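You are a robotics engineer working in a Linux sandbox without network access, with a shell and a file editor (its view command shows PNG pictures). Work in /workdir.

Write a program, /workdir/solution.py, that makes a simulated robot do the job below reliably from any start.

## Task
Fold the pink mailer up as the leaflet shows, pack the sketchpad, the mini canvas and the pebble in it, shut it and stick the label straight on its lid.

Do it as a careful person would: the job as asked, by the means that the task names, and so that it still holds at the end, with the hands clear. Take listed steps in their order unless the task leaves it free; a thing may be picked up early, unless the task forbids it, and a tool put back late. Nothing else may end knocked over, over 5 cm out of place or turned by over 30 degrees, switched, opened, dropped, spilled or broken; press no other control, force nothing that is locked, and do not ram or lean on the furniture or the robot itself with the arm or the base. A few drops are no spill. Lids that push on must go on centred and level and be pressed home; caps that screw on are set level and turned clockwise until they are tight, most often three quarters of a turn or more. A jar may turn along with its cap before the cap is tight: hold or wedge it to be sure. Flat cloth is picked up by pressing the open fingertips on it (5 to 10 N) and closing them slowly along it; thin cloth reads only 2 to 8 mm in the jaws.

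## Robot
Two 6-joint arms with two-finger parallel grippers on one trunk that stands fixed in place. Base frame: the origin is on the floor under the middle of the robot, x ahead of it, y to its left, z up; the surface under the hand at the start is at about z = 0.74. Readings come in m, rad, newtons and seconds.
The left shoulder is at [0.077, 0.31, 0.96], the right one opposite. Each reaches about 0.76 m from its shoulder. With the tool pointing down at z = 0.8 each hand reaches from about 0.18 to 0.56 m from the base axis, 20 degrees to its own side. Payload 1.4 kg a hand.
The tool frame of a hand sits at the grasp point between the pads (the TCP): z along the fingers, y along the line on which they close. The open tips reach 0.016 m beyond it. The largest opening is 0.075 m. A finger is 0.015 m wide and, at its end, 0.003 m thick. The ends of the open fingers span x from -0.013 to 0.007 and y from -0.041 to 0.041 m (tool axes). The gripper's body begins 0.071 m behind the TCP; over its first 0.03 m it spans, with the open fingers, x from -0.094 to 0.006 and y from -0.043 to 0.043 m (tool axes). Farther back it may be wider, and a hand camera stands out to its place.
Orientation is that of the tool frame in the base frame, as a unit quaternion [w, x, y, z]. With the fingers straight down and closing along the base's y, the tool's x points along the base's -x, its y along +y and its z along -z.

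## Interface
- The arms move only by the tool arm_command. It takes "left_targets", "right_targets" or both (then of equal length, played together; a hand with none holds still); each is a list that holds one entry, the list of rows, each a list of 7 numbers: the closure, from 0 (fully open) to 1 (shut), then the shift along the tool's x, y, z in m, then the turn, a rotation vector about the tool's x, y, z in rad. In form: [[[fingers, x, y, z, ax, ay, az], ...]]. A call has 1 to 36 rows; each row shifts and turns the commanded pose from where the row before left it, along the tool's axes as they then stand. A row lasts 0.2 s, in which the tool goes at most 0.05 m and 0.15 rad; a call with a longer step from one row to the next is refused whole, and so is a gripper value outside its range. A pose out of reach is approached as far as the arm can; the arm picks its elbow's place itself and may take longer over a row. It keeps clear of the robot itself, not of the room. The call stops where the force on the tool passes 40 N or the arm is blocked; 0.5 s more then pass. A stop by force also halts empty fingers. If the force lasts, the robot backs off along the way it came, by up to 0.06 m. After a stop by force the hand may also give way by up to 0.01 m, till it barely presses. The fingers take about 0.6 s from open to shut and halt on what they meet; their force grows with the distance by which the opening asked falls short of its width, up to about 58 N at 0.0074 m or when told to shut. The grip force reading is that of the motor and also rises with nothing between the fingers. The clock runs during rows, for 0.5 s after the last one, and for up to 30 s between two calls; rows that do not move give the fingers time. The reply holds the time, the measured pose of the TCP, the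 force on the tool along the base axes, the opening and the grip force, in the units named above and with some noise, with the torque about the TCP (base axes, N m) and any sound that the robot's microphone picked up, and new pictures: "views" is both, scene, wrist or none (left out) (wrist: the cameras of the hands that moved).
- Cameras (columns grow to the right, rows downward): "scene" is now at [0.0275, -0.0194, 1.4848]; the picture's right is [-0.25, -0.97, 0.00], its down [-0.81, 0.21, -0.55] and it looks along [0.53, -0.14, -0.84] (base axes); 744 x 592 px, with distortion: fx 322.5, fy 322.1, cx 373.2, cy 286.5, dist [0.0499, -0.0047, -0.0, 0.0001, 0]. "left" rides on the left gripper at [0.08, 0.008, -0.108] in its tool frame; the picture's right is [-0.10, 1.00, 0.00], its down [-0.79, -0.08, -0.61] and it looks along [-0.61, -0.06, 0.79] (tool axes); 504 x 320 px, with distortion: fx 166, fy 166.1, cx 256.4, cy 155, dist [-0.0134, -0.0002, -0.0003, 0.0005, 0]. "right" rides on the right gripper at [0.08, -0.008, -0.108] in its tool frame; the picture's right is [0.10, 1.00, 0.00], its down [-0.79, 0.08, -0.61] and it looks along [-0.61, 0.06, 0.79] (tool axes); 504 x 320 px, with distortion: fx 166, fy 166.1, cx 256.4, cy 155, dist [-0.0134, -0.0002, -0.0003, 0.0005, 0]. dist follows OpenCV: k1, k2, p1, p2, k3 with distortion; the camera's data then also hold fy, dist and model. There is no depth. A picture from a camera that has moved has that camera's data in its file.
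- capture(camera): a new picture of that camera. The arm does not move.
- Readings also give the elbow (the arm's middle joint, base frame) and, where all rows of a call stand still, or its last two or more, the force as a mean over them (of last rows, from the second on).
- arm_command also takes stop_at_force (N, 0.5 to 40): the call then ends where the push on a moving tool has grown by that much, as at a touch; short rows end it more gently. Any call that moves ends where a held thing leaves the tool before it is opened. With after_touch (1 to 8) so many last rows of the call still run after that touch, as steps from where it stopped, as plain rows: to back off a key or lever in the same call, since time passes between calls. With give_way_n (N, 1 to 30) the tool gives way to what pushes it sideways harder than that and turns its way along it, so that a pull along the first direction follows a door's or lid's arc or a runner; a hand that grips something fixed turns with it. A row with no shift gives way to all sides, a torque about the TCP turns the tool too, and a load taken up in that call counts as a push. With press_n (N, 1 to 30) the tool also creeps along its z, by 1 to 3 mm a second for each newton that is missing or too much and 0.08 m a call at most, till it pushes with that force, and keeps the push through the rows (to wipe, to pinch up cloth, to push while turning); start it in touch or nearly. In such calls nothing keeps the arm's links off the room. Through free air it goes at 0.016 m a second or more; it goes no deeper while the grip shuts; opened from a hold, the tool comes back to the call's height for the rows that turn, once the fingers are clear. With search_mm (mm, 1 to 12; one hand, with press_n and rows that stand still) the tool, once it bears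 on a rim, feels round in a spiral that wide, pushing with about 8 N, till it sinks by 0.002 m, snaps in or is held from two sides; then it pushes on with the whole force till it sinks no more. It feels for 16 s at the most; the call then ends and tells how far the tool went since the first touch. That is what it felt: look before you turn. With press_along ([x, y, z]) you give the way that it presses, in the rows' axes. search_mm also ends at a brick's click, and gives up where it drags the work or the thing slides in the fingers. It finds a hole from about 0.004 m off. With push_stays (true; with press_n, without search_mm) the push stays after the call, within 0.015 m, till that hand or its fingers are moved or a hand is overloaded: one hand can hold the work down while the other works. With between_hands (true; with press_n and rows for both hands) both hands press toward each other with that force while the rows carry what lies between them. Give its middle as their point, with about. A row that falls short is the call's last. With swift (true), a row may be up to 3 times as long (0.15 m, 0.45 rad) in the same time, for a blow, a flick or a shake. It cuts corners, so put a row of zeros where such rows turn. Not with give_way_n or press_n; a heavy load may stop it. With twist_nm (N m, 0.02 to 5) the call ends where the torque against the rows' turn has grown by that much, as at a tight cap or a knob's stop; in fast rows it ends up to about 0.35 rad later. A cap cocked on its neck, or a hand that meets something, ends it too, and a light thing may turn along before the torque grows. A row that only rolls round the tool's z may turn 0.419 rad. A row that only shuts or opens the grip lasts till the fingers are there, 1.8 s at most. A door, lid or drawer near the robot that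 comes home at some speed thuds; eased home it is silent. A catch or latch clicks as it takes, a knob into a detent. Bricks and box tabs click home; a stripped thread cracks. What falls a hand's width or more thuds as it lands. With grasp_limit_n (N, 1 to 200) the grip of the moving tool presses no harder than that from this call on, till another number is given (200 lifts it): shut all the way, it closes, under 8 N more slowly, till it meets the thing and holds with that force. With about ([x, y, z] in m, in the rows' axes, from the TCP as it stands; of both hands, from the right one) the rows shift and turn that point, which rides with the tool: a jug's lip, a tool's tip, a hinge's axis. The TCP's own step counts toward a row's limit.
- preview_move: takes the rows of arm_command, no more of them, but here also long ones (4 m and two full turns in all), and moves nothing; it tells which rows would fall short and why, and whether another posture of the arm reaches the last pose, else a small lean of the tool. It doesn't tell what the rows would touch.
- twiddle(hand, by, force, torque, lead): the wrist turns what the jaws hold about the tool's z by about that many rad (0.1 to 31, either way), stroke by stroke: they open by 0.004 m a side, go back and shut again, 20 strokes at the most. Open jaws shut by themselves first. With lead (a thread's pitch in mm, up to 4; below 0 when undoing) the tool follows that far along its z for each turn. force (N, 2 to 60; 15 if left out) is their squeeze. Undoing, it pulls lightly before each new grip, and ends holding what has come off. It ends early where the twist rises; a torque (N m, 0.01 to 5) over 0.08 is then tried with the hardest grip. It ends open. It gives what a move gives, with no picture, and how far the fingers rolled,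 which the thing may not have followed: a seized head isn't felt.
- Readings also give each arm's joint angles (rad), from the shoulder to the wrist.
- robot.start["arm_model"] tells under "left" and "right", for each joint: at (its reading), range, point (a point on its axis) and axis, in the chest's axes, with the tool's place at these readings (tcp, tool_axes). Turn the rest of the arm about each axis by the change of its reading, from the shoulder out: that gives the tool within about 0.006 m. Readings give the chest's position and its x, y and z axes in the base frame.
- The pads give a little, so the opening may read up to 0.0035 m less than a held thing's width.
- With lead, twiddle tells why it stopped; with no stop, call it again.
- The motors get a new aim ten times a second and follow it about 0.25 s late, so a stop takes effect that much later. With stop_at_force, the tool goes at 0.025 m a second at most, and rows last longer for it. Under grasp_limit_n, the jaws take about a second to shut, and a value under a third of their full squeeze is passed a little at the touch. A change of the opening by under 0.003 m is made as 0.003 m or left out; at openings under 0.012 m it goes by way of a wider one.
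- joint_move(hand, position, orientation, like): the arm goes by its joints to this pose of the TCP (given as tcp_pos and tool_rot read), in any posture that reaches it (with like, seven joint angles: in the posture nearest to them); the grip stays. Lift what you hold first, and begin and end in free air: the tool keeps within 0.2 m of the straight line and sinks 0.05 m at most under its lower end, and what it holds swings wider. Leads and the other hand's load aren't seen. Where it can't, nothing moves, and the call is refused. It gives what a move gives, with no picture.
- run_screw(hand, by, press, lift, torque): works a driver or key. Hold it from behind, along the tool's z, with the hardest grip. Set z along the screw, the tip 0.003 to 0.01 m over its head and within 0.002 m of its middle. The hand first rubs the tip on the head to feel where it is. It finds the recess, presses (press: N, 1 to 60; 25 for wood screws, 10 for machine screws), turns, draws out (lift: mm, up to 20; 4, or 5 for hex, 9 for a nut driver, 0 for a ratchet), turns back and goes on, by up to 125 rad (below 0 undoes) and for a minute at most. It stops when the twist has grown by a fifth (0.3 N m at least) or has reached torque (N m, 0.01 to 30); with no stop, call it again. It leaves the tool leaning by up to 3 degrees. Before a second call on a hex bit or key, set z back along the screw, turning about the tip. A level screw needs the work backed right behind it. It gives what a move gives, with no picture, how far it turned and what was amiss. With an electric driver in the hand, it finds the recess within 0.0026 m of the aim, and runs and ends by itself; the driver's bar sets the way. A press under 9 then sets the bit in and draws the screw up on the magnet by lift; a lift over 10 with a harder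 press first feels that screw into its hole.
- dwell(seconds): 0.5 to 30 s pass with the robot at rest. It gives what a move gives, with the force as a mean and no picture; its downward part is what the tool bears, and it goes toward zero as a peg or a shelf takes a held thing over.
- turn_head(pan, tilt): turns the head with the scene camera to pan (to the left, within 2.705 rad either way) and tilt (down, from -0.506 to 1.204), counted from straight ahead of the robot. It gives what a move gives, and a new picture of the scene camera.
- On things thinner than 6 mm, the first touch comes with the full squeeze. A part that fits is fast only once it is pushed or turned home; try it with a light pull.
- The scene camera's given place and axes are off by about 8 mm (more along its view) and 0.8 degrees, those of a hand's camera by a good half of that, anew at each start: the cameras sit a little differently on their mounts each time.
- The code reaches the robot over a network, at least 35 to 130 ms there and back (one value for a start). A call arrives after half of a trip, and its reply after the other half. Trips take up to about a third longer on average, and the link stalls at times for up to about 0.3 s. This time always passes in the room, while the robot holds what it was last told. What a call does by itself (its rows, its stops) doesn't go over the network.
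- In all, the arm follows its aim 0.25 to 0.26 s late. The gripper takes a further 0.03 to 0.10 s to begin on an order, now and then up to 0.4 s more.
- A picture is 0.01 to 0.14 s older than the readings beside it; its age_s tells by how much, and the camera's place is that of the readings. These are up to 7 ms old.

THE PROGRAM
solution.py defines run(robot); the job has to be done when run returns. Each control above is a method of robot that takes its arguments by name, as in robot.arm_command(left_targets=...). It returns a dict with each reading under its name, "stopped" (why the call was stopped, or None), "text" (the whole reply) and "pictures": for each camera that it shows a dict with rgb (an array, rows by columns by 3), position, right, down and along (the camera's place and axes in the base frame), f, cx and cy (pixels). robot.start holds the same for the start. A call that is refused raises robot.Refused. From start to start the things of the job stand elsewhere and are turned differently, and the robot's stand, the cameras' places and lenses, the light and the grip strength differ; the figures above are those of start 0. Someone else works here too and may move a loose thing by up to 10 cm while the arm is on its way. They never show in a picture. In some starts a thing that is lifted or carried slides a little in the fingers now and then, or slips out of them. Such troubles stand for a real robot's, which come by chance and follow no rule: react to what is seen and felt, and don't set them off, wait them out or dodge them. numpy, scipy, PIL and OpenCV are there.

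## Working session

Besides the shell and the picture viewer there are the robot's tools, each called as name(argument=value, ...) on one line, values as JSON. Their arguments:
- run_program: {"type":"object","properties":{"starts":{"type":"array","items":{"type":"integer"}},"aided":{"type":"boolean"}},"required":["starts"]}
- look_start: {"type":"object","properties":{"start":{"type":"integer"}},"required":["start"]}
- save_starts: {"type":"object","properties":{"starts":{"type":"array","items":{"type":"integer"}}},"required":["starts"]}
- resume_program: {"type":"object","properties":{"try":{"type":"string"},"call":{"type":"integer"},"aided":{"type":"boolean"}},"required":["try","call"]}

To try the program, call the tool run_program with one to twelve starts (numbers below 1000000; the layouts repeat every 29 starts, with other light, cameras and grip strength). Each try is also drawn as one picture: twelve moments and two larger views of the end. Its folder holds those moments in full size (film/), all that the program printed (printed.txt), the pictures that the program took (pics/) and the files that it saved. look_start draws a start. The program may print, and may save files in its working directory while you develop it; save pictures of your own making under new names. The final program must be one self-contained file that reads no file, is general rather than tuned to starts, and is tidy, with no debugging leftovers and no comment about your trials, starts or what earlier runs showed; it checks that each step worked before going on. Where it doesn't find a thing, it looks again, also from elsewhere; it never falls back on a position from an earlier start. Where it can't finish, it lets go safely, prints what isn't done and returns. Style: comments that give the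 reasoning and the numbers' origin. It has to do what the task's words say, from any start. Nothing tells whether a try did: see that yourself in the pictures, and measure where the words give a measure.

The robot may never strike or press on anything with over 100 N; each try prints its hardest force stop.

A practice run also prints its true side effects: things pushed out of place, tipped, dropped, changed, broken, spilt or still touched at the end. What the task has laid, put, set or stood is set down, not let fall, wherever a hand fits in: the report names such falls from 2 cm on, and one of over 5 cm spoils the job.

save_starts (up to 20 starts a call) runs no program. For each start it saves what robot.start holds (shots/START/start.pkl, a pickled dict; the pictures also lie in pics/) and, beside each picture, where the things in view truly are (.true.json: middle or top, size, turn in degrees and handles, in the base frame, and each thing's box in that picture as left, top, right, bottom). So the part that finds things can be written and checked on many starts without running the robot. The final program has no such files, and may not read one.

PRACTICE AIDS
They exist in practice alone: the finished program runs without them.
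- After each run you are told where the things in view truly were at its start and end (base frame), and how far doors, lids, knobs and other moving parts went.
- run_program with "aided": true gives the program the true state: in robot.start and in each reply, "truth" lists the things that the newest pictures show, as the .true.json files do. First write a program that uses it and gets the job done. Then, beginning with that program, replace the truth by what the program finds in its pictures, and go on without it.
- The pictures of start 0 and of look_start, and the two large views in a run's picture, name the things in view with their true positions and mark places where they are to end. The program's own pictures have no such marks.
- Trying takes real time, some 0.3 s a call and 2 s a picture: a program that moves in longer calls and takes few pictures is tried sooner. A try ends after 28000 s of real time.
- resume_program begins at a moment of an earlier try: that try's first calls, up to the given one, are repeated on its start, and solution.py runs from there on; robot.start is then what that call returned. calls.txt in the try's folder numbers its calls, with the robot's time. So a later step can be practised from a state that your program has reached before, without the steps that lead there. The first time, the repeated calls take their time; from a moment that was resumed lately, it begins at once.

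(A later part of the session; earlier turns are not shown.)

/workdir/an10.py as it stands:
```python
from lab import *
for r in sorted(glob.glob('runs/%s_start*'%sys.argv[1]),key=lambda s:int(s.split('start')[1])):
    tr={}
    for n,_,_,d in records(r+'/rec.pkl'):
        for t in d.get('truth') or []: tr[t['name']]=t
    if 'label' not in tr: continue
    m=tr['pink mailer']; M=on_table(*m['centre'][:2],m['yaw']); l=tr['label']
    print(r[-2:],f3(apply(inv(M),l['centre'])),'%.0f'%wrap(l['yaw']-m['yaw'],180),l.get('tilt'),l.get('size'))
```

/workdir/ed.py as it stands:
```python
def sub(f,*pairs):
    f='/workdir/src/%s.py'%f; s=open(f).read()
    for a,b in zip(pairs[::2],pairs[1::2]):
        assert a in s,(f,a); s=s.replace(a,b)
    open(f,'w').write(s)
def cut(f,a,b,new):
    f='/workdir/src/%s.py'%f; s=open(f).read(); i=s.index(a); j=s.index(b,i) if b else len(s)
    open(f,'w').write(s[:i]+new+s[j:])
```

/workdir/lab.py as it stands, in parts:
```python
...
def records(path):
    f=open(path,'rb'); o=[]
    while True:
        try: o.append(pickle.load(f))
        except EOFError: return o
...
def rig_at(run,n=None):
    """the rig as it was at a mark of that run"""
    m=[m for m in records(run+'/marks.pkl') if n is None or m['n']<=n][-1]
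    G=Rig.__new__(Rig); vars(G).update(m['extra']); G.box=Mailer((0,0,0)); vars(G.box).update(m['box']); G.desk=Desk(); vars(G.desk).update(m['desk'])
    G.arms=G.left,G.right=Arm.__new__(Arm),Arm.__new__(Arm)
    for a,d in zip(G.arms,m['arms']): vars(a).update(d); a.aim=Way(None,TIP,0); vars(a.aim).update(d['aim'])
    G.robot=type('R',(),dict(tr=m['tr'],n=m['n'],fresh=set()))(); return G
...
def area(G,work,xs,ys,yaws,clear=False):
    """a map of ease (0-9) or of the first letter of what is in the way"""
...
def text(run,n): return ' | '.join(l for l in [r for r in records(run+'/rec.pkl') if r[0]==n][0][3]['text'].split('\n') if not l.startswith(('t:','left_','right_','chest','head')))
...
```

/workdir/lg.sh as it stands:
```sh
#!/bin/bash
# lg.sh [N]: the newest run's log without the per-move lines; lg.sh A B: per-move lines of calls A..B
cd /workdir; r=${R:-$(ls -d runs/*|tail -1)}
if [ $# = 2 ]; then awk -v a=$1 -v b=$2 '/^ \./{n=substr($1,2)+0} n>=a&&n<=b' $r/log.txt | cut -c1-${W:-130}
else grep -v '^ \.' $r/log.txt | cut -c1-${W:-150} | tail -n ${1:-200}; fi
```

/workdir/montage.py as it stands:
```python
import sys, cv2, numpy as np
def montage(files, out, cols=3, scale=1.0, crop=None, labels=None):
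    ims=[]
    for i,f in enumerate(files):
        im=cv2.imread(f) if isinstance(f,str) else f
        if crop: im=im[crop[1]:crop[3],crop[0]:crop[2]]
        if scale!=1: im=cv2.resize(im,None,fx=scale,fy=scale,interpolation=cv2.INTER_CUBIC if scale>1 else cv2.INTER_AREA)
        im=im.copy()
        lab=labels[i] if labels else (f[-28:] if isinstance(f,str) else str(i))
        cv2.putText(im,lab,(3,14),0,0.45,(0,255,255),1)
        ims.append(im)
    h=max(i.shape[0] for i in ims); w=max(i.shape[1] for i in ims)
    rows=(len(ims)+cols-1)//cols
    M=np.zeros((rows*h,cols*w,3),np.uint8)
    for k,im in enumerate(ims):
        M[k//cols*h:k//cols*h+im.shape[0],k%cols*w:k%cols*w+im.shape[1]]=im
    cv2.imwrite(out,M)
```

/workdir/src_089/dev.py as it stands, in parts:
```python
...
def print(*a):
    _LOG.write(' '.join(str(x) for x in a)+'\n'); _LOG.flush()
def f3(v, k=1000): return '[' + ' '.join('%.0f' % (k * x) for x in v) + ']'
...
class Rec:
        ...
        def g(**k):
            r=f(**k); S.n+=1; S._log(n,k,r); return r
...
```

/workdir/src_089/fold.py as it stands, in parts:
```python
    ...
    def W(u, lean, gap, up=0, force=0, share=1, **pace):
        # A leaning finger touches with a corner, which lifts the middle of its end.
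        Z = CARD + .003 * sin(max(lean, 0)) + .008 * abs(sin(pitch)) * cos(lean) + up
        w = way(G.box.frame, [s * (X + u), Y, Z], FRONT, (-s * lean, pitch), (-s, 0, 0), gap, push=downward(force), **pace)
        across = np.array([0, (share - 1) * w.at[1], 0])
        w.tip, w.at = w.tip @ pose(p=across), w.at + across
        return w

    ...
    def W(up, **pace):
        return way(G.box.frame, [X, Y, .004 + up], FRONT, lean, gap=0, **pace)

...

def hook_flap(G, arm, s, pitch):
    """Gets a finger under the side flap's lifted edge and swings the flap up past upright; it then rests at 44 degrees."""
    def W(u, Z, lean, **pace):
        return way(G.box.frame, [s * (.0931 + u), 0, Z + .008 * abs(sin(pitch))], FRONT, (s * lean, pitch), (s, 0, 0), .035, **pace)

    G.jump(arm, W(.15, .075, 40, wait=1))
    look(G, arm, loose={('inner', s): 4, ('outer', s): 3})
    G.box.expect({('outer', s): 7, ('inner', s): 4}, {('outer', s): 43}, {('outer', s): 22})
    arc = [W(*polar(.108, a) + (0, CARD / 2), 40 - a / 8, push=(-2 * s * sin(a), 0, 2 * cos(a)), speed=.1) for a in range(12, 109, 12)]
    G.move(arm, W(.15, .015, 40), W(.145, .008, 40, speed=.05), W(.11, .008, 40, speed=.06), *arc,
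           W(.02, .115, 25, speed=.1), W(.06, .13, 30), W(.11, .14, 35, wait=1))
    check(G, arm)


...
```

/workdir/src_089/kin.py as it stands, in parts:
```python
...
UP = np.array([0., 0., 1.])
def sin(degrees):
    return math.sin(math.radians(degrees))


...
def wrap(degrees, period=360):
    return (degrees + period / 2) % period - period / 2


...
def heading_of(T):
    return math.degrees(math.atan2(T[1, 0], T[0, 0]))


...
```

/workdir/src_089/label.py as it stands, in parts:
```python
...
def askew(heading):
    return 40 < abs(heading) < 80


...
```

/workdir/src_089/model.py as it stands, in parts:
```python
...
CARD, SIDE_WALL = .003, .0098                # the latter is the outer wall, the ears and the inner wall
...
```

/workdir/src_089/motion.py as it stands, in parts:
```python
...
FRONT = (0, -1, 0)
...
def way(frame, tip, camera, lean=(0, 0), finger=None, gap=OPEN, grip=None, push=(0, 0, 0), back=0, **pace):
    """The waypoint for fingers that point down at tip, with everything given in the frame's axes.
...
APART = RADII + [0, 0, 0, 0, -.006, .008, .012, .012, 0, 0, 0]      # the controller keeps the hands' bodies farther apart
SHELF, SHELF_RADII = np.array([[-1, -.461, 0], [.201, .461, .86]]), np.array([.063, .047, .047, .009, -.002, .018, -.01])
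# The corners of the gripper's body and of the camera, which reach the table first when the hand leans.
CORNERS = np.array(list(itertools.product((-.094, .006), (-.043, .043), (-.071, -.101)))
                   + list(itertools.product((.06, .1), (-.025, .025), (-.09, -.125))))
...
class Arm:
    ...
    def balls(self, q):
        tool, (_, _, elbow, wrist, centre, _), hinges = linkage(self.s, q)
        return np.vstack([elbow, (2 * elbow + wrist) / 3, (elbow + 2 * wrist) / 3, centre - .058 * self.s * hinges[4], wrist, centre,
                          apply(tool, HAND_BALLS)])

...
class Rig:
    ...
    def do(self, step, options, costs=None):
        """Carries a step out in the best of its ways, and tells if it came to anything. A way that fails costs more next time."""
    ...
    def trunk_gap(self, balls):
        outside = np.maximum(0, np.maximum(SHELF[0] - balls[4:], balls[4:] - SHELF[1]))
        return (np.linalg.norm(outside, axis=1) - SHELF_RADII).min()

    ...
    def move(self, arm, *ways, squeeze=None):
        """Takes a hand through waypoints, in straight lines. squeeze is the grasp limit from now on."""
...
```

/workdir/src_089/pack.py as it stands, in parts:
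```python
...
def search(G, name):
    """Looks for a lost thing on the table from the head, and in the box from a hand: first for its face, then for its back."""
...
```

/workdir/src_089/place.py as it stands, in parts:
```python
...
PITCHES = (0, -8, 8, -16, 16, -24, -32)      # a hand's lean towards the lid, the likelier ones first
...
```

View /workdir/runs/089_start23/film.png

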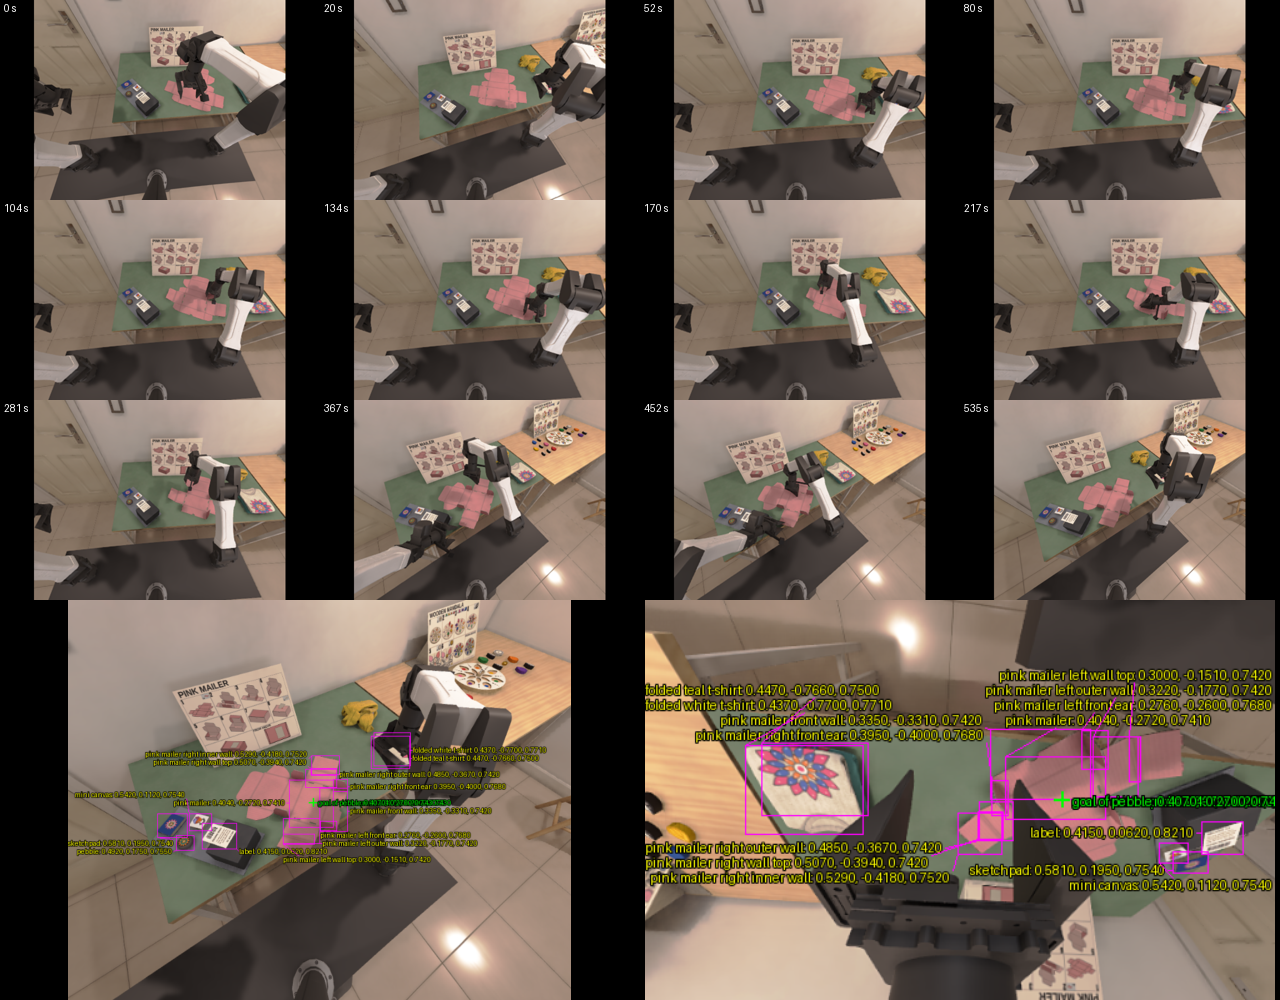

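```bash
cd /workdir && grep -v '^ \.' runs/089_start23/log.txt | sed -n '/raising the left flap/,$p' | head -22 | cut -c1-150; R=runs/089_start23 W=190 ./lg.sh 100 109; python3 - <<'EOF'
from lab import *
for n in (108,131,177): print(n,text('/workdir/runs/089_start23',n)[:400])
EOF
```

```text
== raising the left flap | call 94 t 268 real 421 [459 -344 -116]
> bring_there (0.4 -0.27 -49) ease 0.12 the card meets things 
> bring_there (0.4 -0.27 -49) ease 0.12 the card meets things 
> drag R -1 1 -20 (0.4 -0.27 -49) ease 0.85 the card meets things 
look96 r  220/28 [461 -347 -116] d[2 -3 -0] h[-0 0 -0]0.1 back=-1 Lbe=88
look101 r  233/19 [403 -274 -50] d[-0 -0 -0] h[-0 0 -0]0.3 back=-1 Lbe=88
> hold_base R 0.04 0 (15 0) 
> hook_flap L -1 16 ease 0.12 the trunk 
look106 l  287/58 [407 -274 -49] d[4 -0 1] h[1 1 -1]0.2 Lo=1 Li=16
raising the left flap: out of reach
== looking round | call 108 t 306 real 484 [407 -274 -49]
look121 s  467/20 [404 -274 -50] d[-1 1 -1] h[-0 -0 0]0.0 Lo=3 Li=13
> overview R 0.354 -0.394 -20 
look123 r  398/23 [403 -274 -49] d[-1 -0 0] h[-1 1 0]0.4 
look124 r  397/20 [403 -274 -49] d[-0 -0 0] h[0 0 -0]0.0 Lo=4 Li=13
== raising the left flap | call 124 t 332 real 522 [403 -274 -49]
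> bring_there (0.403 -0.274 -49.4) ease 0.10 the trunk 
> bring_there (0.403 -0.274 -49.4) ease 0.10 the trunk 
> hold_base R 0.04 0 (15 0) 
> hook_flap L -1 16 ease 0.10 the trunk 
look129 l  289/62 [405 -275 -49] d[2 -0 0] h[0 0 -1]0.1 Lo=3 Li=13
raising the left flap: out of reach
 .100 r [-89 77 95] e [3 2 2] [-0 0 0] F [-1 1 -1] g49.9/0 
look101 r  233/19 [403 -274 -50] d[-0 -0 -0] h[-0 0 -0]0.3 back=-1 Lbe=88
> hold_base R 0.04 0 (15 0) 
 .102 r [43 -0 94] e [3 -0 0] [0 -0 -0] F [-0 -1 -0] g0.0/42 
 .103 r [43 1 1] e [3 1 -3] [0 -0 0] F [1 -1 17] g0.0/42 
> hook_flap L -1 16 ease 0.12 the trunk 
 .105 l [-246 0 75] e [-3 0 -2] [-0 1 0] F [1 0 0] g34.7/0 
look106 l  287/58 [407 -274 -49] d[4 -0 1] h[1 1 -1]0.2 Lo=1 Li=16
 .108 l [-233 -1 27] e [0 0 0] [0 0 0] F [-1 0 1] g34.7/0 
raising the left flap: out of reach
== looking round | call 108 t 306 real 484 [407 -274 -49]
108 left hand out of reach, approached as far as the arm can: row 3 (row 3: the arm would meet the robot's body; short by 0.009 m and 0.0 rad) | left joints allow a turn about the tool's z of: [0.0, -0.349]
131 left hand out of reach, approached as far as the arm can: row 3 (row 3: the arm would meet the robot's body; short by 0.011 m and 0.017 rad) | left joints allow a turn about the tool's z of: [0.0, -0.349]
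177 left hand out of reach, approached as far as the arm can: row 1 (row 1: the arm would meet the robot's body; short by 0.012 m and 0.017 rad) | left joints allow a turn about the tool's z of: [0.0, -0.349]
```

```bash
cd /workdir && grep -v '^ \.' runs/089_start21/log.txt | sed -n '/packing the sketchpad/,$p' | head -8 | cut -c1-150;  grep -v '^ \.' runs/089_start27/log.txt | sed -n '/packing the sketchpad/,/packing the mini/p' | cut -c1-150; grep -v '^ \.' runs/089_start20/log.txt | sed -n '/shutting the lid/,$p' | cut -c1-170
```

```text
== packing the sketchpad | call 275 t 597 real 924 [441 -146 -90]
> bring_there (0.425 -0.05 -98) ease 0.89 out of reach 
> carry L -1 -30 (0.425 -0.05 -98) 
look278 l  243/34 [440 -147 -90] d[-1 -1 0] h[-0 -0 -0]0.1 lid=-2 Lw=-1
packing the sketchpad: no room to bring: out of reach
== looking round | call 282 t 617 real 943 [424 -51 -98]
look286 s  294/9 [426 -51 -99] d[1 -1 -0] h[1 0 1]0.1 
> overview R 0.376 -0.171 -20 
== packing the sketchpad | call 289 t 601 real 945 [427 -142 -88]
> bring_there (0.405 -0.11 -125) 
> carry L -1 -30 (0.405 -0.11 -125) 
look292 l  263/31 [430 -143 -88] d[3 -2 -0] h[0 -0 -0]0.3 lid=-1 Lw=-1
> bring -25 44 ease -0.05 the trunk SLACK
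find 298 sketchpad 1.16 [657 115 762] -35 
> lay_down 44 0.37 0.15 -120 ease 0.78 other things 
== packing the sketchpad | call 308 t 649 real 989 [404 -112 -125]
> pack L sketchpad 0 30 ease 0.94 other things 
find 310 sketchpad 1.14 [375 148 756] -113 
look316 l  230/23 [401 -113 -125] d[-4 -1 0] h[0 0 0]0.2 lid=-1
== packing the mini canvas | call 321 t 670 real 1009 [401 -113 -125]
== shutting the lid | call 420 t 871 real 1430 [379 -99 -112]
> bring_there (0.39 -0.11 -105) ease 0.71 the lid 
> carry L -1 -44 (0.39 -0.11 -105) 
look425 l  202/31 [380 -98 -112] d[1 0 -0] h[0 -0 -0]0.0 lid=5 Lw=90
look431 s  262/45 [386 -111 -105] d[-2 0 1] h[1 -0 1]0.1 lid=6 tuck=40 Lw=85 Rw=88
> shut_with R (38 -20) 
look433 l  325/29 [389 -113 -105] d[3 -2 -0] h[0 0 -0]0.2 lid=4 tuck=42 Lw=85
> shut_lid R 0 25 
look438 r  137/6 [387 -110 -104] d[-1 4 1] h[0 -0 0]0.1 lid=5 tuck=40 Lw=85 Rw=88
look441 r  142/22 [388 -111 -105] d[0 -1 -0] h[-0 0 -0]0.3 lid=12 tuck=110
look444 r  102/18 [387 -107 -104] d[-1 4 1] h[0 0 0]0.0 lid=28 tuck=125
look447 r BAD 46/70 [387 -107 -104] d[-0 2 0] h[0 0 -0]0.0 lid=55 tuck=112
look455 r  91/30 [340 -95 -104] d[-47 12 -1] h[2 0 4]0.1 lid=17 tuck=60
== shutting the lid | call 455 t 950 real 1593 [340 -95 -104]
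> bring_there (0.34 -0.095 -104) ease 0.55 the other arm 
look460 s  266/40 [326 -100 -104] d[-14 -5 1] h[-1 -1 1]0.1 lid=17 tuck=59 Lw=87 Rw=86
> shut_with R (38 -5) 
look462 l  247/41 [327 -104 -104] d[1 -4 -0] h[0 0 0]0.1 lid=17 tuck=60 Lw=85
> shut_lid R 0 15 
look467 r  119/5 [320 -102 -104] d[-7 1 1] h[0 -1 -1]0.3 lid=16 tuck=63 Lw=85 Rw=86
look470 r  142/37 [319 -104 -104] d[-0 -2 -1] h[-0 -0 1]0.3 lid=26 tuck=116
look473 r  117/22 [321 -103 -104] d[2 1 0] h[0 -1 -1]0.1 lid=38 tuck=117
look476 r  105/21 [321 -103 -104] d[0 0 -0] h[0 -1 -0]0.3 lid=49 tuck=119
look483 r  102/12 [321 -103 -104] d[-1 -0 -0] h[0 -0 1]0.2 lid=89 tuck=90
== laying the label | call 483 t 1024 real 1757 [321 -103 -104]
> peel_and_lay L -45 -1 24 ease 0.34 the trunk 
find 486 label 1.46 [510 331 821] -74 
> lay L -45 -1 0 35 25 ease 0.34 the trunk 
find 494 label 0.80 [310 -120 850] -112 
look494 r  115/2 [321 -102 -104] d[-0 1 1] h[-1 0 -0]0.2 
label flat [24 -2 132] -1.1 seen [20 -7 110] -8.0 tilt 40
find 497 label 0.75 [312 -119 850] -114 
look497 r  115/7 [321 -102 -103] d[0 0 0] h[-0 0 -0]0.1 
label flat [24 0 131] -4.1 seen [20 -5 110] -10.8 tilt 39
== pressing the label on | call 508 t 1066 real 1846 [321 -102 -103]
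> smooth R 25 
look514 r  155/15 [322 -103 -103] d[1 -1 1] h[-0 0 -0]0.2 lid=88
find 515 label 0.70 [321 -118 806] -96 
the label is 6 mm from its place and turned by 7 degrees
== None | call 515 t 1089 real 1886 [322 -103 -103]
done
```

```bash
cd /workdir && sed -n '/^def peel(/,/^def label_grips/p' src/label.py | head -110; R=runs/089_start20 W=150 ./lg.sh 487 508; grep -h -A0 '^label flat' runs/089_start2[2-8]/log.txt | cut -c1-80
```

```text
def peel(G, arm, heading, camera, tilt):
    def W(*jaws_and_offsets, pull=0, **pace):
        return at_label(G.desk.things['label'] @ pose(p=[0, -pull, 0]), heading, camera, tilt, *jaws_and_offsets, **pace)

    # The arm's errors change with its posture, so the label is looked at with the hand as it will be for the grip.
    G.jump(arm, W(.03, .035, .09 - tilt / 500, wait=1))
    if not G.rehearsing and not FAKE:
        top = find(take_picture(G, arm)[0], 'label', G.desk.things['label'], .035, 15, rise=.006)
        if top is None:
            search_feeder(G)
            raise Trouble('the label is not where it was')
        G.desk.note('label', top)
    G.desk.heed(but=('label',))
    G.need(hand_gap(W(.03, .035).tcp, .03, G.box.points()), .005, .025, 'the mailer')
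    G.move(arm, W(.03, .035, .003, wait=1))
    G.move(arm, G.trimmed(arm, W(.03, speed=.06)))
    G.say('at label', arm)  #dev
    G.clasp(arm, 0, SQUEEZE)
    G.move(arm, W(up=.006, pull=.015, speed=.03), W(up=.02, pull=.07, speed=.05), W(up=.05, pull=.07))
    arm.load = .08


def on_label(G, arm, lean, X, up, gap=0, **pace):
    """The waypoint for the other hand's fingertips on the label's place, X to the right of its middle."""
    return way(G.box.frame, LABEL_ON_LID + [X, 0, up], (arm.s, 0, 0), (arm.s * lean, 0), gap=gap, **pace)


def lay(G, arm, heading, camera, flip, tilt, lean):
    """Lowers the label on the lid, its far end first. The other hand first sees how it hangs, and then holds it down."""
    other, turn, shift = G.other(arm), flip, np.zeros(3)

    def W(up, gap=0, back=0, **pace):
        return at_label(G.box.frame @ pose(spin(turn), LABEL_ON_LID + shift), heading, camera, tilt, gap, back, up, **pace)

    G.jump(arm, W(.065, wait=1))
    G.jump(other, on_label(G, other, lean, other.s * (lean - 25) / 500 + .035, .11, wait=1))
    for _ in range(0 if G.rehearsing or FAKE else 2):
        # The label runs on from the pads and sags by some 7 degrees. Laid flat about the pads, it should be in its place.
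        expected = arm.tcp @ inv(at_label(np.eye(4), heading, camera, -7).tcp)
        picture = take_picture(G, other)
        seen = find(picture[0], 'label', expected, .03, 22, rise=.006, tilt=.12)
        if seen is None:
            raise Trouble('the label is not to be seen in the jaws')
        sight(G, other, .002, picture=picture)
        seen = other.tcp @ inv(picture[1]) @ seen
        pads = apply(arm.tcp, TIP)
        flat = inv(G.box.frame) @ levelled(pose(seen[:3, :3], pads)) @ pose(p=(seen[:3, 3] - pads) @ seen[:3, :3])
        # Its lowest edge meets the lid first and keeps its heading. Held askew, it lands on a corner and swings round that.
        hanging = wrap(heading_of(inv(G.box.frame) @ seen), 180)
        more = -hanging - 1.2 * askew(heading) * (wrap(heading_of(flat), 180) - hanging)
        turn += more
        # The hand turns about the label's place, and takes the label's error round with it. That edge drags by 3 mm.
        shift[:2] = (spin(more) @ (shift + LABEL_ON_LID - flat[:3, 3]) + spin(turn + heading) @ [0, .003, 0])[:2]
        trace_label(G, flat, seen)  #dev
        G.move(arm, W(.065, speed=.08, wait=1))
    # From here on the label may stick to the lid, so it is no longer the hand's to take away.
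    arm.load = 0
    G.desk.forget('label')
    G.move(arm, W(.03, speed=.05), W(.008, speed=.03))
    # The fingertips press a little way from the pads, on the part of the label that is lying.
    away = G.box.frame[:3, :3] @ spin(turn) @ [0, .012, 0]

    def P(up, **pace):
        w = on_label(G, other, lean, .008, up, **pace)
        w.tip[:3, 3] += away
        return w

    G.move(other, P(.04), P(.012), P(0, speed=.03), P(0, push=downward(8)))
    G.clasp(arm, .012)
    G.move(arm, W(.012, .012, .04, speed=.03), W(.06, .012, .07))
    G.move(other, P(.005), P(.05))


def smooth(G, arm, lean):
    """Presses the label on all over, with both fingertips at once, and then sees where it is."""
    G.jump(arm, on_label(G, arm, lean, 0, .06, .024, wait=1))
    for gap, places in ((.024, (0, .02, -.02)), (.064, (-.02, 0, .02))):
        G.move(arm, *[on_label(G, arm, lean, X, up, gap, push=downward(force), speed=.06)
                      for X in places for up, force in ((.01, 0), (0, 10), (.01, 0))])
    G.move(arm, on_label(G, arm, lean, .02, .11, OPEN, wait=1))
    look(G, arm, .006, {'lid': 3})
    if not G.rehearsing and not FAKE:
        seen = find(take_picture(G, arm)[0], 'label', G.box.frame @ pose(p=LABEL_ON_LID), .05)
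        if seen is None:
            raise Trouble('the label is not on the lid')
        seen = inv(G.box.frame) @ seen
        print(f'the label is {1000 * length(seen[:2, 3] - LABEL_ON_LID[:2]):.0f} mm from its place and turned by '
              f'{wrap(heading_of(seen), 180):.0f} degrees')
    G.labelled = True


def label_grips(G):
 .487 l [-476 10 85] e [-4 -0 0] [-0 -0 0] F [1 1 1] g29.6/0 
 .488 l [-461 45 81] e [-2 1 0] [-0 -0 0] F [1 -2 1] g29.6/0 
 .489 l [-463 47 84] e [-3 3 3] [1 0 -0] F [-0 -2 2] g0.4/11 
 .490 l [-428 -17 134] e [-0 -0 3] [1 1 -0] F [-0 0 0] g0.4/10 
> lay L -45 -1 0 35 25 ease 0.34 the trunk 
 .491 l [6 -32 130] e [-1 -1 -0] [-0 0 -0] F [-0 -1 0] g0.4/10 
 .493 r [55 -3 177] e [0 -3 1] [-0 -0 0] F [0 1 -0] g0.0/37 
find 494 label 0.80 [310 -120 850] -112 
look494 r  115/2 [321 -102 -104] d[-0 1 1] h[-1 0 -0]0.2 
label flat [24 -2 132] -1.1 seen [20 -7 110] -8.0 tilt 40
 .496 l [4 -27 130] e [0 -1 -1] [-0 0 -0] F [-0 -1 0] g0.4/10 
find 497 label 0.75 [312 -119 850] -114 
look497 r  115/7 [321 -102 -103] d[0 0 0] h[-0 0 -0]0.1 
label flat [24 0 131] -4.1 seen [20 -5 110] -10.8 tilt 39
 .499 l [2 -25 128] e [-2 -1 -3] [-0 0 0] F [0 1 -1] g0.4/10 
 .501 l [3 -27 72] e [-1 -2 -1] [-0 0 0] F [-1 1 1] g0.4/10 
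 .503 r [29 10 65] e [1 -2 -0] [-0 -1 -0] F [0 0 12] g0.0/38 
 .504 l [3 -26 74] e [-1 -1 0] [0 -0 0] F [-0 1 1] g12.6/0 
 .506 l [-44 -75 127] e [-1 1 1] [0 -0 -0] F [0 1 -0] g12.6/0 
 .508 r [26 12 119] e [-2 0 4] [0 0 -0] F [1 -0 -0] g0.0/37 
== pressing the label on | call 508 t 1066 real 1846 [321 -102 -103]
> smooth R 25 
label flat [24 -4 130] -2.2 seen [21 -11 111] -7.4 tilt 39
--
label flat [20 3 130] 5.2 seen [18 -3 111] -0.0 tilt 39
--
label flat [18 -2 130] -0.6 seen [15 -8 109] -6.3 tilt 40
--
label flat [22 5 131] 5.8 seen [19 -1 110] 0.3 tilt 39
--
label flat [24 5 130] -1.1 seen [22 -4 107] -4.2 tilt 41
--
label flat [22 1 126] 3.2 seen [20 -9 103] 0.0 tilt 41
--
label flat [18 1 132] -0.1 seen [15 -5 110] -6.1 tilt 41
--
label flat [20 1 127] 6.0 seen [17 -6 105] -0.1 tilt 41
--
label flat [17 -1 135] -0.3 seen [20 0 117] -4.3 tilt 35
--
label flat [17 -1 135] -0.4 seen [20 0 116] -4.6 tilt 36
--
label flat [20 -1 133] -1.7 seen [17 -7 113] -7.3 tilt 40
--
label flat [22 1 132] 5.9 seen [19 -6 112] 0.4 tilt 40
```

```bash
cd /workdir && cat > t36.py <<'EOF'
from lab import *
run='/workdir/runs/089_start23'
recs=records(run+'/rec.pkl'); G=rig_at(run,124)
for n in (105,108,131,177,200):
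    d=[r for r in recs if r[0]==n][0][3]; q=np.delete(d['left_joint angles'],2); b=G.left.balls(q)
    o=np.maximum(0,np.maximum(SHELF[0]-b[4:],b[4:]-SHELF[1])); print(n,f3(np.linalg.norm(o,axis=1)-SHELF_RADII),f3(d['left_tcp_pos']),q.round(2)); 
print(b)
EOF
python3 t36.py
```

```text
105 [89 63 44 72 76 47 64] [252 -78 832] [ 0.88  0.4   2.3  -0.2   1.27  1.59]
108 [32 24 24 68 16 47 65] [253 -80 772] [ 0.89  0.62  2.31 -0.44  1.28  1.59]
131 [33 25 25 69 17 48 66] [255 -82 773] [ 0.89  0.62  2.31 -0.44  1.29  1.6 ]
177 [33 26 25 69 17 48 65] [254 -80 773] [ 0.89  0.62  2.31 -0.43  1.28  1.59]
200 [33 27 27 71 17 50 68] [256 -78 773] [ 0.88  0.62  2.31 -0.44  1.28  1.59]
[[ 0.17  0.17  1.18]
 [ 0.19  0.14  1.1 ]
 [ 0.22  0.11  1.02]
 [ 0.3   0.01  0.92]
 [ 0.24  0.08  0.95]
 [ 0.27  0.05  0.89]
 [ 0.28  0.02  0.86]
 [ 0.28 -0.    0.83]
 [ 0.17 -0.05  0.87]
 [ 0.27 -0.04  0.8 ]
 [ 0.26 -0.08  0.77]]
```

```bash
cd /workdir && sed -n '1,/^def search_feeder/p' src/label.py | tail -32; sed -n '/^def label_grips/,$p' src/label.py; for f in runs/08[2-9]_start*/log.txt; do a=$(grep '^> lay L' $f | tail -1 | cut -d' ' -f4-8); [ -n "$a" ] && echo "$a | $(grep '^label flat' $f | sed 's/label flat \[[^]]*\]//; s/seen \[[^]]*\]//; s/tilt.*//' | tr '\n' ';') $(grep '^the label is.*turned' $f | tail -1| awk '{print $4,$12}') ${f:5:11}"; done | sort -n | grep -v '^0 '
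```

```text
# ---------------------------------------------------------------------------------------------------------- the label
#
# The label's frame has Y along its long side, pointing into the feeder. Its first 24 mm stand out over the feeder's lip.

LABEL_ON_LID = np.array([.02, 0, .0655])     # as the leaflet shows it: right of the lid's middle, its long side along Y


def at_label(label, heading, camera, tilt, gap=0, back=0, up=0, **pace):
    """The waypoint with the jaws across the label's faces, 12 mm in from its edge.

    The fingers head so many degrees to the left of its Y and dip by tilt; the camera is on their left (1) or right (-1).
    """
    ahead = np.array([-sin(heading), cos(heading), 0])
    R = axes(ahead * cos(tilt) - UP * sin(tilt), camera * cross(UP, ahead))
    return Way(label @ pose(R, np.array([.019 * sin(heading), -.0305, up]) - back * ahead), TIP, gap, **pace)


def askew(heading):
    return 40 < abs(heading) < 80


def levelled(T):
    """The pose turned the shortest way till its Z points up."""
    axis = cross(T[:3, 2], UP)
    return pose(rot(axis / max(length(axis), 1e-9) * math.acos(min(1., T[2, 2]))) @ T[:3, :3], T[:3, 3])


def search_feeder(G):
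def label_grips(G):
    """The grips by which the label could be drawn off its feeder if the mailer were out of the way, with their ease."""
    def peel_freely(G, *grip):
        G.box.place = np.array([1, 0, 0])
        for arm in G.arms:
            G.park(arm)
        peel(G, *grip)

    grips = {}
    for grip in itertools.product(G.arms, range(-120, 121, 15), (-1, 1)):
        ease, tilt = max((G.ease_of(peel_freely, *grip, tilt) * weight, tilt) for tilt, weight in ((15, 1), (24, .8)))
        grips[(*grip, tilt)] = ease
    return {grip: ease for grip, ease in grips.items() if ease > .25 * max(grips.values())}


def peel_and_lay(G, arm, heading, camera, tilt):
    peel(G, arm, heading, camera, tilt)
    options = [(arm, heading, camera, flip, dip, lean) for lean in (25, 42) for dip in (20, 27, 35) for flip in (0, 180)]
    for tries_left in (2, 1, 0):
        try:
            return G.do(lay, options)
        except Trouble as trouble:
            if G.rehearsing or not (arm.load and tries_left):
                raise
            print('holding on to the label:', trouble)


def label_box(G, grips):
    G.do(peel_and_lay, grips, [abs(grip[1]) / 200 + .6 * askew(grip[1]) - math.log2(ease) for grip, ease in grips.items()])


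def press_label(G):
    G.do(smooth, [(arm, lean) for lean in (25, 42) for arm in G.arms[::-1]])


def shut_for_label(G):
    """A shut box offers no grip, so it is shut at a place where the label can be laid on it as well."""
    def shut_and_label(G):
        shut_box(G)
        if grips:
            label_box(G, grips)

    G.release(*G.arms)
    grips = label_grips(G) if 'label' in G.desk.things else {}
    make_room(G, (.39, -.11, -105), shut_and_label)
    if wings_in(G):
        shut_box(G)
-45 -1 0 27 25 |  -2.0  -7.6 ; -1.2  -7.3 ; 3 1 087_start30
-45 -1 0 35 25 |  -1.1  -8.0 ; -4.1  -10.8 ; 6 7 089_start20
-45 -1 0 35 42 |  -0.5  -8.1 ; 6.7  -0.3 ; 2 12 086_start30
-45 1 0 35 42 |  -1.1  -9.4 ; -1.4  -9.9 ; 3 3 089_start73
-30 -1 0 35 25 |  -0.6  -6.3 ; 5.8  0.3 ; 4 2 089_start24
-30 -1 0 35 25 |  -1.3  -6.8 ; 5.2  -0.1 ; 3 3 086_start41
-30 -1 0 35 25 |  -1.4  -7.2 ; 6.0  0.1 ; 4 1 087_start58
-30 -1 0 35 25 |  -1.5  -6.9 ; 6.0  0.5 ; 2 1 088_start70
-30 -1 0 35 25 |  -1.6  -7.0 ; 4.8  -0.7 ; 3 1 089_start60
-30 -1 0 35 25 |  -1.7  -7.3 ; 5.9  0.4 ; 2 0 089_start28
-30 -1 0 35 25 |  -2.2  -7.4 ; 5.2  -0.0 ; 2 3 089_start22
-30 -1 0 35 25 |  0.1  -5.8 ; 0.2  -5.8 ; 4 -4 082_start37
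-30 -1 0 35 25 |  1.2  -4.6 ; 5.2  -0.8 ; 3 2 088_start72
-30 -1 0 35 42 |  -0.1  -6.1 ; 6.0  -0.1 ; 5 1 089_start26
-30 -1 0 35 42 |  -0.2  -6.2 ; 6.5  0.3 ; 6 1 089_start67
-30 -1 0 35 42 |  -0.3  -6.0 ; 5.5  -0.3 ; 1 1 087_start42
-30 -1 0 35 42 |  -0.4  -6.1 ; 4.7  -0.8 ; 3 1 088_start46
-30 -1 0 35 42 |  -0.4  -6.3 ; 6.0  0.2 ; 1 2 086_start40
-30 -1 0 35 42 |  -0.5  -6.3 ; -0.2  -6.1 ; 2 -4 082_start36
-30 -1 0 35 42 |  -0.7  -6.5 ; 6.2  0.5 ; 3 -0 087_start48
-30 -1 0 35 42 |  -0.7  -6.6 ; 6.7  0.7 ; 2 1 088_start69
-30 -1 0 35 42 |  -0.9  -6.7 ; 6.2  0.4 ; 3 4 088_start66
-30 -1 0 35 42 |  -2.6  -8.3 ; 0.7  -5.0 ; 4 -6 082_start29
-30 -1 0 35 42 |  0.7  -5.8 ; 5.1  -0.7 ; 4 2 087_start65
-15 -1 0 35 25 |  -0.8  -4.0 ; 3.6  -0.1 ; 6 1 087_start63
-15 -1 0 35 25 |  -1.1  -4.2 ; 3.2  0.0 ; 3 1 089_start25
-15 -1 0 35 25 |  -1.4  -4.5 ; 0.7  -2.4 ; 5 -3 082_start34
-15 -1 0 35 25 |  -1.8  -4.7 ; 2.7  -0.2 ; 1 1 088_start89
-15 -1 0 35 25 |  -2.5  -5.4 ; 0.6  -2.5 ; 8 -3 082_start31
-15 -1 0 35 25 |  0.1  -3.3 ; 0.6  -3.0 ; 4 -3 082_start43
-15 -1 0 35 42 |  -0.3  -4.0 ; -0.5  -4.3 ; 5 -3 082_start38
60 -1 180 35 25 |  -2.1  6.2 ; 1.1  9.0 ; 3 1 088_start74
75 -1 180 27 25 |  -1.4  2.5 ; 0.4  4.2 ; 5 2 088_start76
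75 -1 180 35 25 |  -1.7  4.7 ; 1.5  7.7 ; 3 3 087_start62
90 -1 180 20 25 |  4.0  5.5 ; 0.7  2.7 ; 2 3 082_start32
90 -1 180 27 25 |  -0.3  1.2 ; 0.2  1.8 ; 4 2 082_start45
90 -1 180 27 25 |  -2.6  -1.6 ; -0.9  -0.2 ; 2 1 086_start47
90 -1 180 27 25 |  -2.9  -1.9 ; -0.8  -0.1 ; 2 2 088_start61
90 -1 180 35 25 |  -1.1  1.1 ; -2.3  -0.2 ; 4 0 087_start39
90 -1 180 35 25 |  -2.2  0.1 ; -1.3  0.8 ; 1 1 086_start64
90 -1 180 35 25 |  -2.5  -0.1 ; -2.8  -0.5 ; 1 2 083_start35
```

```bash
cd /workdir && cat > t37.py <<'EOF'
from lab import *
G=rig_at('/workdir/runs/089_start23',124)
for run in sorted(glob.glob('/workdir/runs/0[6-8]*_start*')):
    try: recs=records(run+'/rec.pkl')
    except Exception: continue
    for n,name,kw,d in recs:
        m=re.search(r"(left|right) hand out of reach.*robot's body; short by ([\d.]+)",d.get('text',''))
        if m and name=='arm_command':
            a=G.arms[m[1]=='right']; q=np.delete(d[m[1]+'_joint angles'],2); b=a.balls(q)
            o=np.maximum(0,np.maximum(SHELF[0]-b[4:],b[4:]-SHELF[1])); g=np.linalg.norm(o,axis=1)-SHELF_RADII; k=g.argmin()
            print(run[-11:],n,m[1][0],m[2],'ball',k,'%.0f'%(g[k]*1000),f3(o[k]),f3(b[4+k]),f3(g))
EOF
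python3 t37.py | tail -30
```

```text
Traceback (most recent call last):
  File "/workdir/t37.py", line 6, in <module>
    for n,name,kw,d in recs:
        ^^^^^^^^^^^
ValueError: not enough values to unpack (expected 4, got 3)
```

```bash
cd /workdir && sed -i 's/for n,name,kw,d in recs:/for n,name,kw,d in [r for r in recs if len(r)==4]:/' t37.py && python3 t37.py | tail -24; python3 an10.py 088 2>&1 | tail -12 | cut -c1-120
```

```text
068_start16 175 r 0.012 ball 4 11 [9 0 0] [210 -193 837] [106 68 56 96 11 88 121]
068_start16 176 r 0.027 ball 4 2 [0 0 0] [200 -195 831] [99 59 46 86 2 78 109]
068_start16 200 r 0.006 ball 4 18 [16 0 0] [217 -286 825] [87 68 66 115 18 113 149]
068_start16 201 r 0.025 ball 4 2 [0 0 0] [197 -285 821] [80 54 49 98 2 93 125]
079_start15 207 r 0.002 ball 5 55 [57 0 45] [258 -248 905] [183 130 96 106 91 55 58]
086_start42 505 r 0.013 ball 6 105 [0 0 95] [166 -250 955] [262 204 165 165 202 114 105]
086_start42 509 r 0.005 ball 6 103 [0 0 93] [168 -251 953] [261 203 164 164 200 113 103]
086_start42 513 r 0.006 ball 6 104 [0 0 94] [168 -250 954] [262 204 165 165 201 113 104]
086_start42 517 r 0.005 ball 6 103 [0 0 93] [169 -250 953] [261 203 164 164 200 112 103]
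086_start42 521 r 0.013 ball 6 104 [0 0 94] [167 -248 954] [262 204 165 165 201 113 104]
087_start60 245 r 0.003 ball 4 4 [2 0 0] [203 -226 828] [92 61 53 97 4 91 124]
087_start60 246 r 0.012 ball 4 4 [2 0 0] [203 -226 828] [92 61 53 97 4 91 124]
089_start23 108 l 0.009 ball 4 16 [0 0 14] [170 -51 874] [32 24 24 68 16 47 65]
089_start23 131 l 0.011 ball 4 17 [0 0 15] [171 -53 875] [33 25 25 69 17 48 66]
089_start23 176 l 0.004 ball 4 17 [0 0 15] [171 -51 875] [33 26 25 69 17 48 66]
089_start23 177 l 0.012 ball 4 17 [0 0 15] [171 -51 875] [33 26 25 69 17 48 65]
089_start23 200 l 0.011 ball 4 17 [0 0 15] [174 -49 875] [33 27 27 71 17 50 68]
089_start73 223 r 0.002 ball 5 56 [57 0 46] [258 -245 906] [183 130 97 106 90 56 60]
089_start73 224 r 0.002 ball 5 56 [57 0 46] [258 -245 906] [183 130 97 106 90 56 60]
089_start73 225 r 0.002 ball 5 56 [57 0 46] [258 -245 906] [183 130 97 106 90 56 60]
089_start73 226 r 0.003 ball 5 56 [57 0 46] [258 -245 906] [183 130 97 106 90 56 60]
089_start73 227 r 0.002 ball 5 56 [57 0 46] [258 -245 906] [183 130 97 106 90 56 60]
089_start73 229 r 0.029 ball 5 56 [58 0 46] [259 -244 906] [183 130 96 106 90 56 61]
089_start73 233 r 0.028 ball 5 55 [57 0 46] [258 -245 906] [182 130 96 105 89 55 60]
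46 [18 2 64] -1 2 [0.06, 0.085, 0.0]
60 [-217 -52 81] 27 0 [0.06, 0.085, 0.0]
61 [21 2 65] 1 2 [0.06, 0.085, 0.0]
66 [18 -4 64] 3 2 [0.06, 0.085, 0.0]
67 [-427 -188 81] 38 0 [0.06, 0.085, 0.0]
69 [21 0 64] 0 2 [0.06, 0.085, 0.0]
70 [19 2 64] 0 2 [0.06, 0.085, 0.0]
72 [22 2 64] 1 2 [0.06, 0.085, 0.0]
73 [-371 -189 81] -72 0 [0.06, 0.085, 0.0]
74 [16 -0 64] -1 2 [0.06, 0.085, 0.0]
76 [21 5 64] 1 2 [0.06, 0.085, 0.0]
89 [20 1 64] -1 2 [0.06, 0.085, 0.0]
```

```bash
cd /workdir && cat > e.py <<'EOF'
from ed import *
sub('label','''    for _ in range(0 if G.rehearsing or FAKE else 2):
''','''    for weight in () if G.rehearsing or FAKE else (1, .5):
''','''        more = -hanging - 1.2 * askew(heading) * (wrap(heading_of(flat), 180) - hanging)
''','''        # The two looks count alike.
        more = -weight * (hanging + 1.35 * askew(heading) * (wrap(heading_of(flat), 180) - hanging))
''')
sub('motion','''SHELF, SHELF_RADII = np.array([[-1, -.461, 0], [.201, .461, .86]]), np.array([.063, .047, .047, .009, -.002, .018, -.01])
''','''SHELF, SHELF_RADII = np.array([[-1, -.461, 0], [.201, .461, .86]]), np.array([.063, .047, .047, .009, -.002, .018, -.01])
CAMERA_DROP = np.outer([0, 0, 0, 0, .012, 0, 0], UP)     # the controller keeps the camera that much higher above the shelf
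''','''np.maximum(SHELF[0] - balls[4:], balls[4:] - SHELF[1]))''','''np.maximum(SHELF[0] - balls[4:], balls[4:] - CAMERA_DROP - SHELF[1]))''')
sub('fold','''def hook_flap(G, arm, s, pitch):''','''def hook_flap(G, arm, s, pitch, lean):''',
'''    def W(u, Z, lean, **pace):
        return way(G.box.frame, [s * (.0931 + u), 0, Z + .008 * abs(sin(pitch))], FRONT, (s * lean, pitch), (s, 0, 0), .035, **pace)
''','''    def W(u, Z, share=1, **pace):
        return way(G.box.frame, [s * (.0931 + u), 0, Z + .008 * abs(sin(pitch))], FRONT, (s * lean * share, pitch), (s, 0, 0), .035, **pace)
''','''W(.15, .075, 40, wait=1)''','''W(.15, .075, wait=1)''','''(0, CARD / 2), 40 - a / 8, push''','''(0, CARD / 2), 1 - a / 320, push''',
'''    G.move(arm, W(.15, .015, 40), W(.145, .008, 40, speed=.05), W(.11, .008, 40, speed=.06), *arc,
           W(.02, .115, 25, speed=.1), W(.06, .13, 30), W(.11, .14, 35, wait=1))
''','''    G.move(arm, W(.15, .015), W(.145, .008, speed=.05), W(.11, .008, speed=.06), *arc,
           W(.02, .115, .62, speed=.1), W(.06, .13, .75), W(.11, .14, .88, wait=1))
''')
EOF
python3 e.py; grep -n 'hook_flap' src/*.py; cat > t38.py <<'EOF'
from lab import *
G=rig_at('/workdir/runs/089_start23',94)
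for lean in (40,30,22):
  for arm in G.arms:
    def work(G):
        if arm is G.left: G.do(hold_base, [(G.right, X, 0, (l, pitch)) for X, l in ((.04, 15), (.065, 30)) for pitch in PITCHES[:4]])
        G.do(hook_flap, [(arm, -1, pitch, lean) for pitch in PITCHES])
    print(lean,arm.side); area(G,work,(.38,.40,.42,.44),np.arange(-.39,-.2,.03),range(-130,-39,9))
EOF
python3 t38.py
```

```text
src/fold.py:150:def hook_flap(G, arm, s, pitch, lean):
src/fold.py:196:    G.do(hook_flap, [(G.left, -1, pitch) for pitch in PITCHES])
src/fold.py:549:        G.do(hook_flap, [(G.right, 1, pitch) for pitch in (-16, -8, -24, 0)])
40 left
yaw x=0.38  x=0.40  x=0.42  x=0.44  y -0.39 -0.20999999999999985
-130 rrrrroo rrrrrrr rrrrrrr rrrrrrr
-121 rrooooo rrooooo rrroooo rrrrooo
-112 roooooo roooooo rrooooo rrooooo
-103 roooooo roooooo roooooo roooooo
 -94 roooooo roooooc roooooc roooooo
 -85 rrooooc roooooo roooooo roooooc
 -76 ttttttt rrroooo rrooooo rrooooo
 -67 ttttttt ttttttt ttttttc rrrrooo
 -58 ttttttt ttttttt ttttttc ttttttc
 -49 jjjjjjj jjjjjjj jjjjjtt jjjtttt
 -40 jjjjjjj jjjjjjj jjjjjjj jjjjjjj
40 right
yaw x=0.38  x=0.40  x=0.42  x=0.44  y -0.39 -0.20999999999999985
-130 rrrrrrr rrrrrrr rrrrrrr rrrrrrr
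-121 jrrrrrr rrrrrrr rrrrrrr rrrrrrr
-112 5ojrrrr 7orrrrr 8jrrrrr 2rrrrrr
-103 90oorrr 9ooorrr 8oojrrr 8oorrrr
 -94 4oooojr 90ooojc 92ooorc 92ooorr
 -85 40ooooc 5oooooo 5oooooo 60ooooc
 -76 1tttttt 3tttttt 52ooooo 61ooooo
 -67 ttttttt 1tttttt 1tttttc 422tttt
 -58 ttttttt ttttttt 0tttttc 40ttttc
 -49 ttttttt ttttttt ttttttt ttttttt
 -40 ttttttt jtttttt jtttttt jjttttt
30 left
yaw x=0.38  x=0.40  x=0.42  x=0.44  y -0.39 -0.20999999999999985
-130 rrrrroo rrrrrro rrrrrrr rrrrrrr
-121 rrooooo rrooooo rrroooo rrrrroo
-112 rrooooo roooooo rrooooo rrooooo
-103 rrooooo rrooooo rrooooo rrooooo
 -94 rrooooo rrooooc rrooooc rrooooo
 -85 rrooooc rrooooo rrooooo rrooooc
 -76 ttttttt rrrrooo rrroooo rrooooo
 -67 ttttttt ttttttt ttttttc rrrrooo
 -58 ttttttt ttttttt ttttttc ttttttc
 -49 jjjj00j jjjjjjj jjjjjtt jjjtttt
 -40 rjjjjjj rjjjjjj rjjjj0j rjjjjjj
30 right
yaw x=0.38  x=0.40  x=0.42  x=0.44  y -0.39 -0.20999999999999985
-130 2rrrrrr rrrrrrr rrrrrrr rrrrrrr
-121 62orrrr 94rrrrr 4rrrrrr rrrrrrr
-112 81oorrr 9ooorrr 93orrrr 95rrrrr
-103 972ooor 960oorr 94ooorr 92oorrr
 -94 97ooooo 970oooc 993oooc 991ooor
 -85 96ooooc 92ooooo 95ooooo 980oooc
 -76 92ttttt 951tttt 991oooo 94ooooo
 -67 4tttttt 70ttttt 930tttc 9652ooo
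 -58 ttttttt ttttttt 81ttttc 93ttttc
 -49 ttttttt jtttttt jtttttt 211tttt
 -40 jtttttt jtttttt jjttttt jjttttt
22 left
yaw x=0.38  x=0.40  x=0.42  x=0.44  y -0.39 -0.20999999999999985
-130 rrrrooo rrrrrro rrrrrrr rrrrrrr
-121 rrooooo rrooooo rrroooo rrrrroo
-112 rrooooo rrooooo rrooooo rrooooo
-103 rrroooo rrroooo rrooooo rrooooo
 -94 rrroooo rrooooc rrroooc rrroooo
 -85 rrroooc rrroooo rrroooo rrooooc
 -76 ttttttt rrrrooo rrroooo rrroooo
 -67 ttttttt ttttttt ttttttc rrrrooo
 -58 ttttttt ttttttt ttttttc ttttttc
 -49 jjjjj00 jjjjjjt jjjjttt jjttttt
 -40 rrjjjjj rrjjjjj rrjjjjj rrjjjjj
22 right
yaw x=0.38  x=0.40  x=0.42  x=0.44  y -0.39 -0.20999999999999985
-130 551rrrr 71rrrrr rrrrrrr rrrrrrr
-121 650orrr 96oorrr 991rrrr 81rrrrr
-112 8711oor 970oorr 95ooorr 970orrr
-103 9972ooo 9951ooo 9810oor 980ooor
 -94 992oooo 996oooc 9971ooc 9962ooo
 -85 971oooc 981oooo 992oooo 9940ooc
 -76 951tttt 963tttt 983oooo 992oooo
 -67 82ttttt 930tttt 9531ttc 9884ooo
 -58 2220ttt 551tttt 961tttc 9822ttc
 -49 00000tt 22222tt 2222ttt 9961ttt
 -40 jjjtttt jjjtttt 111000t 33222tt
```

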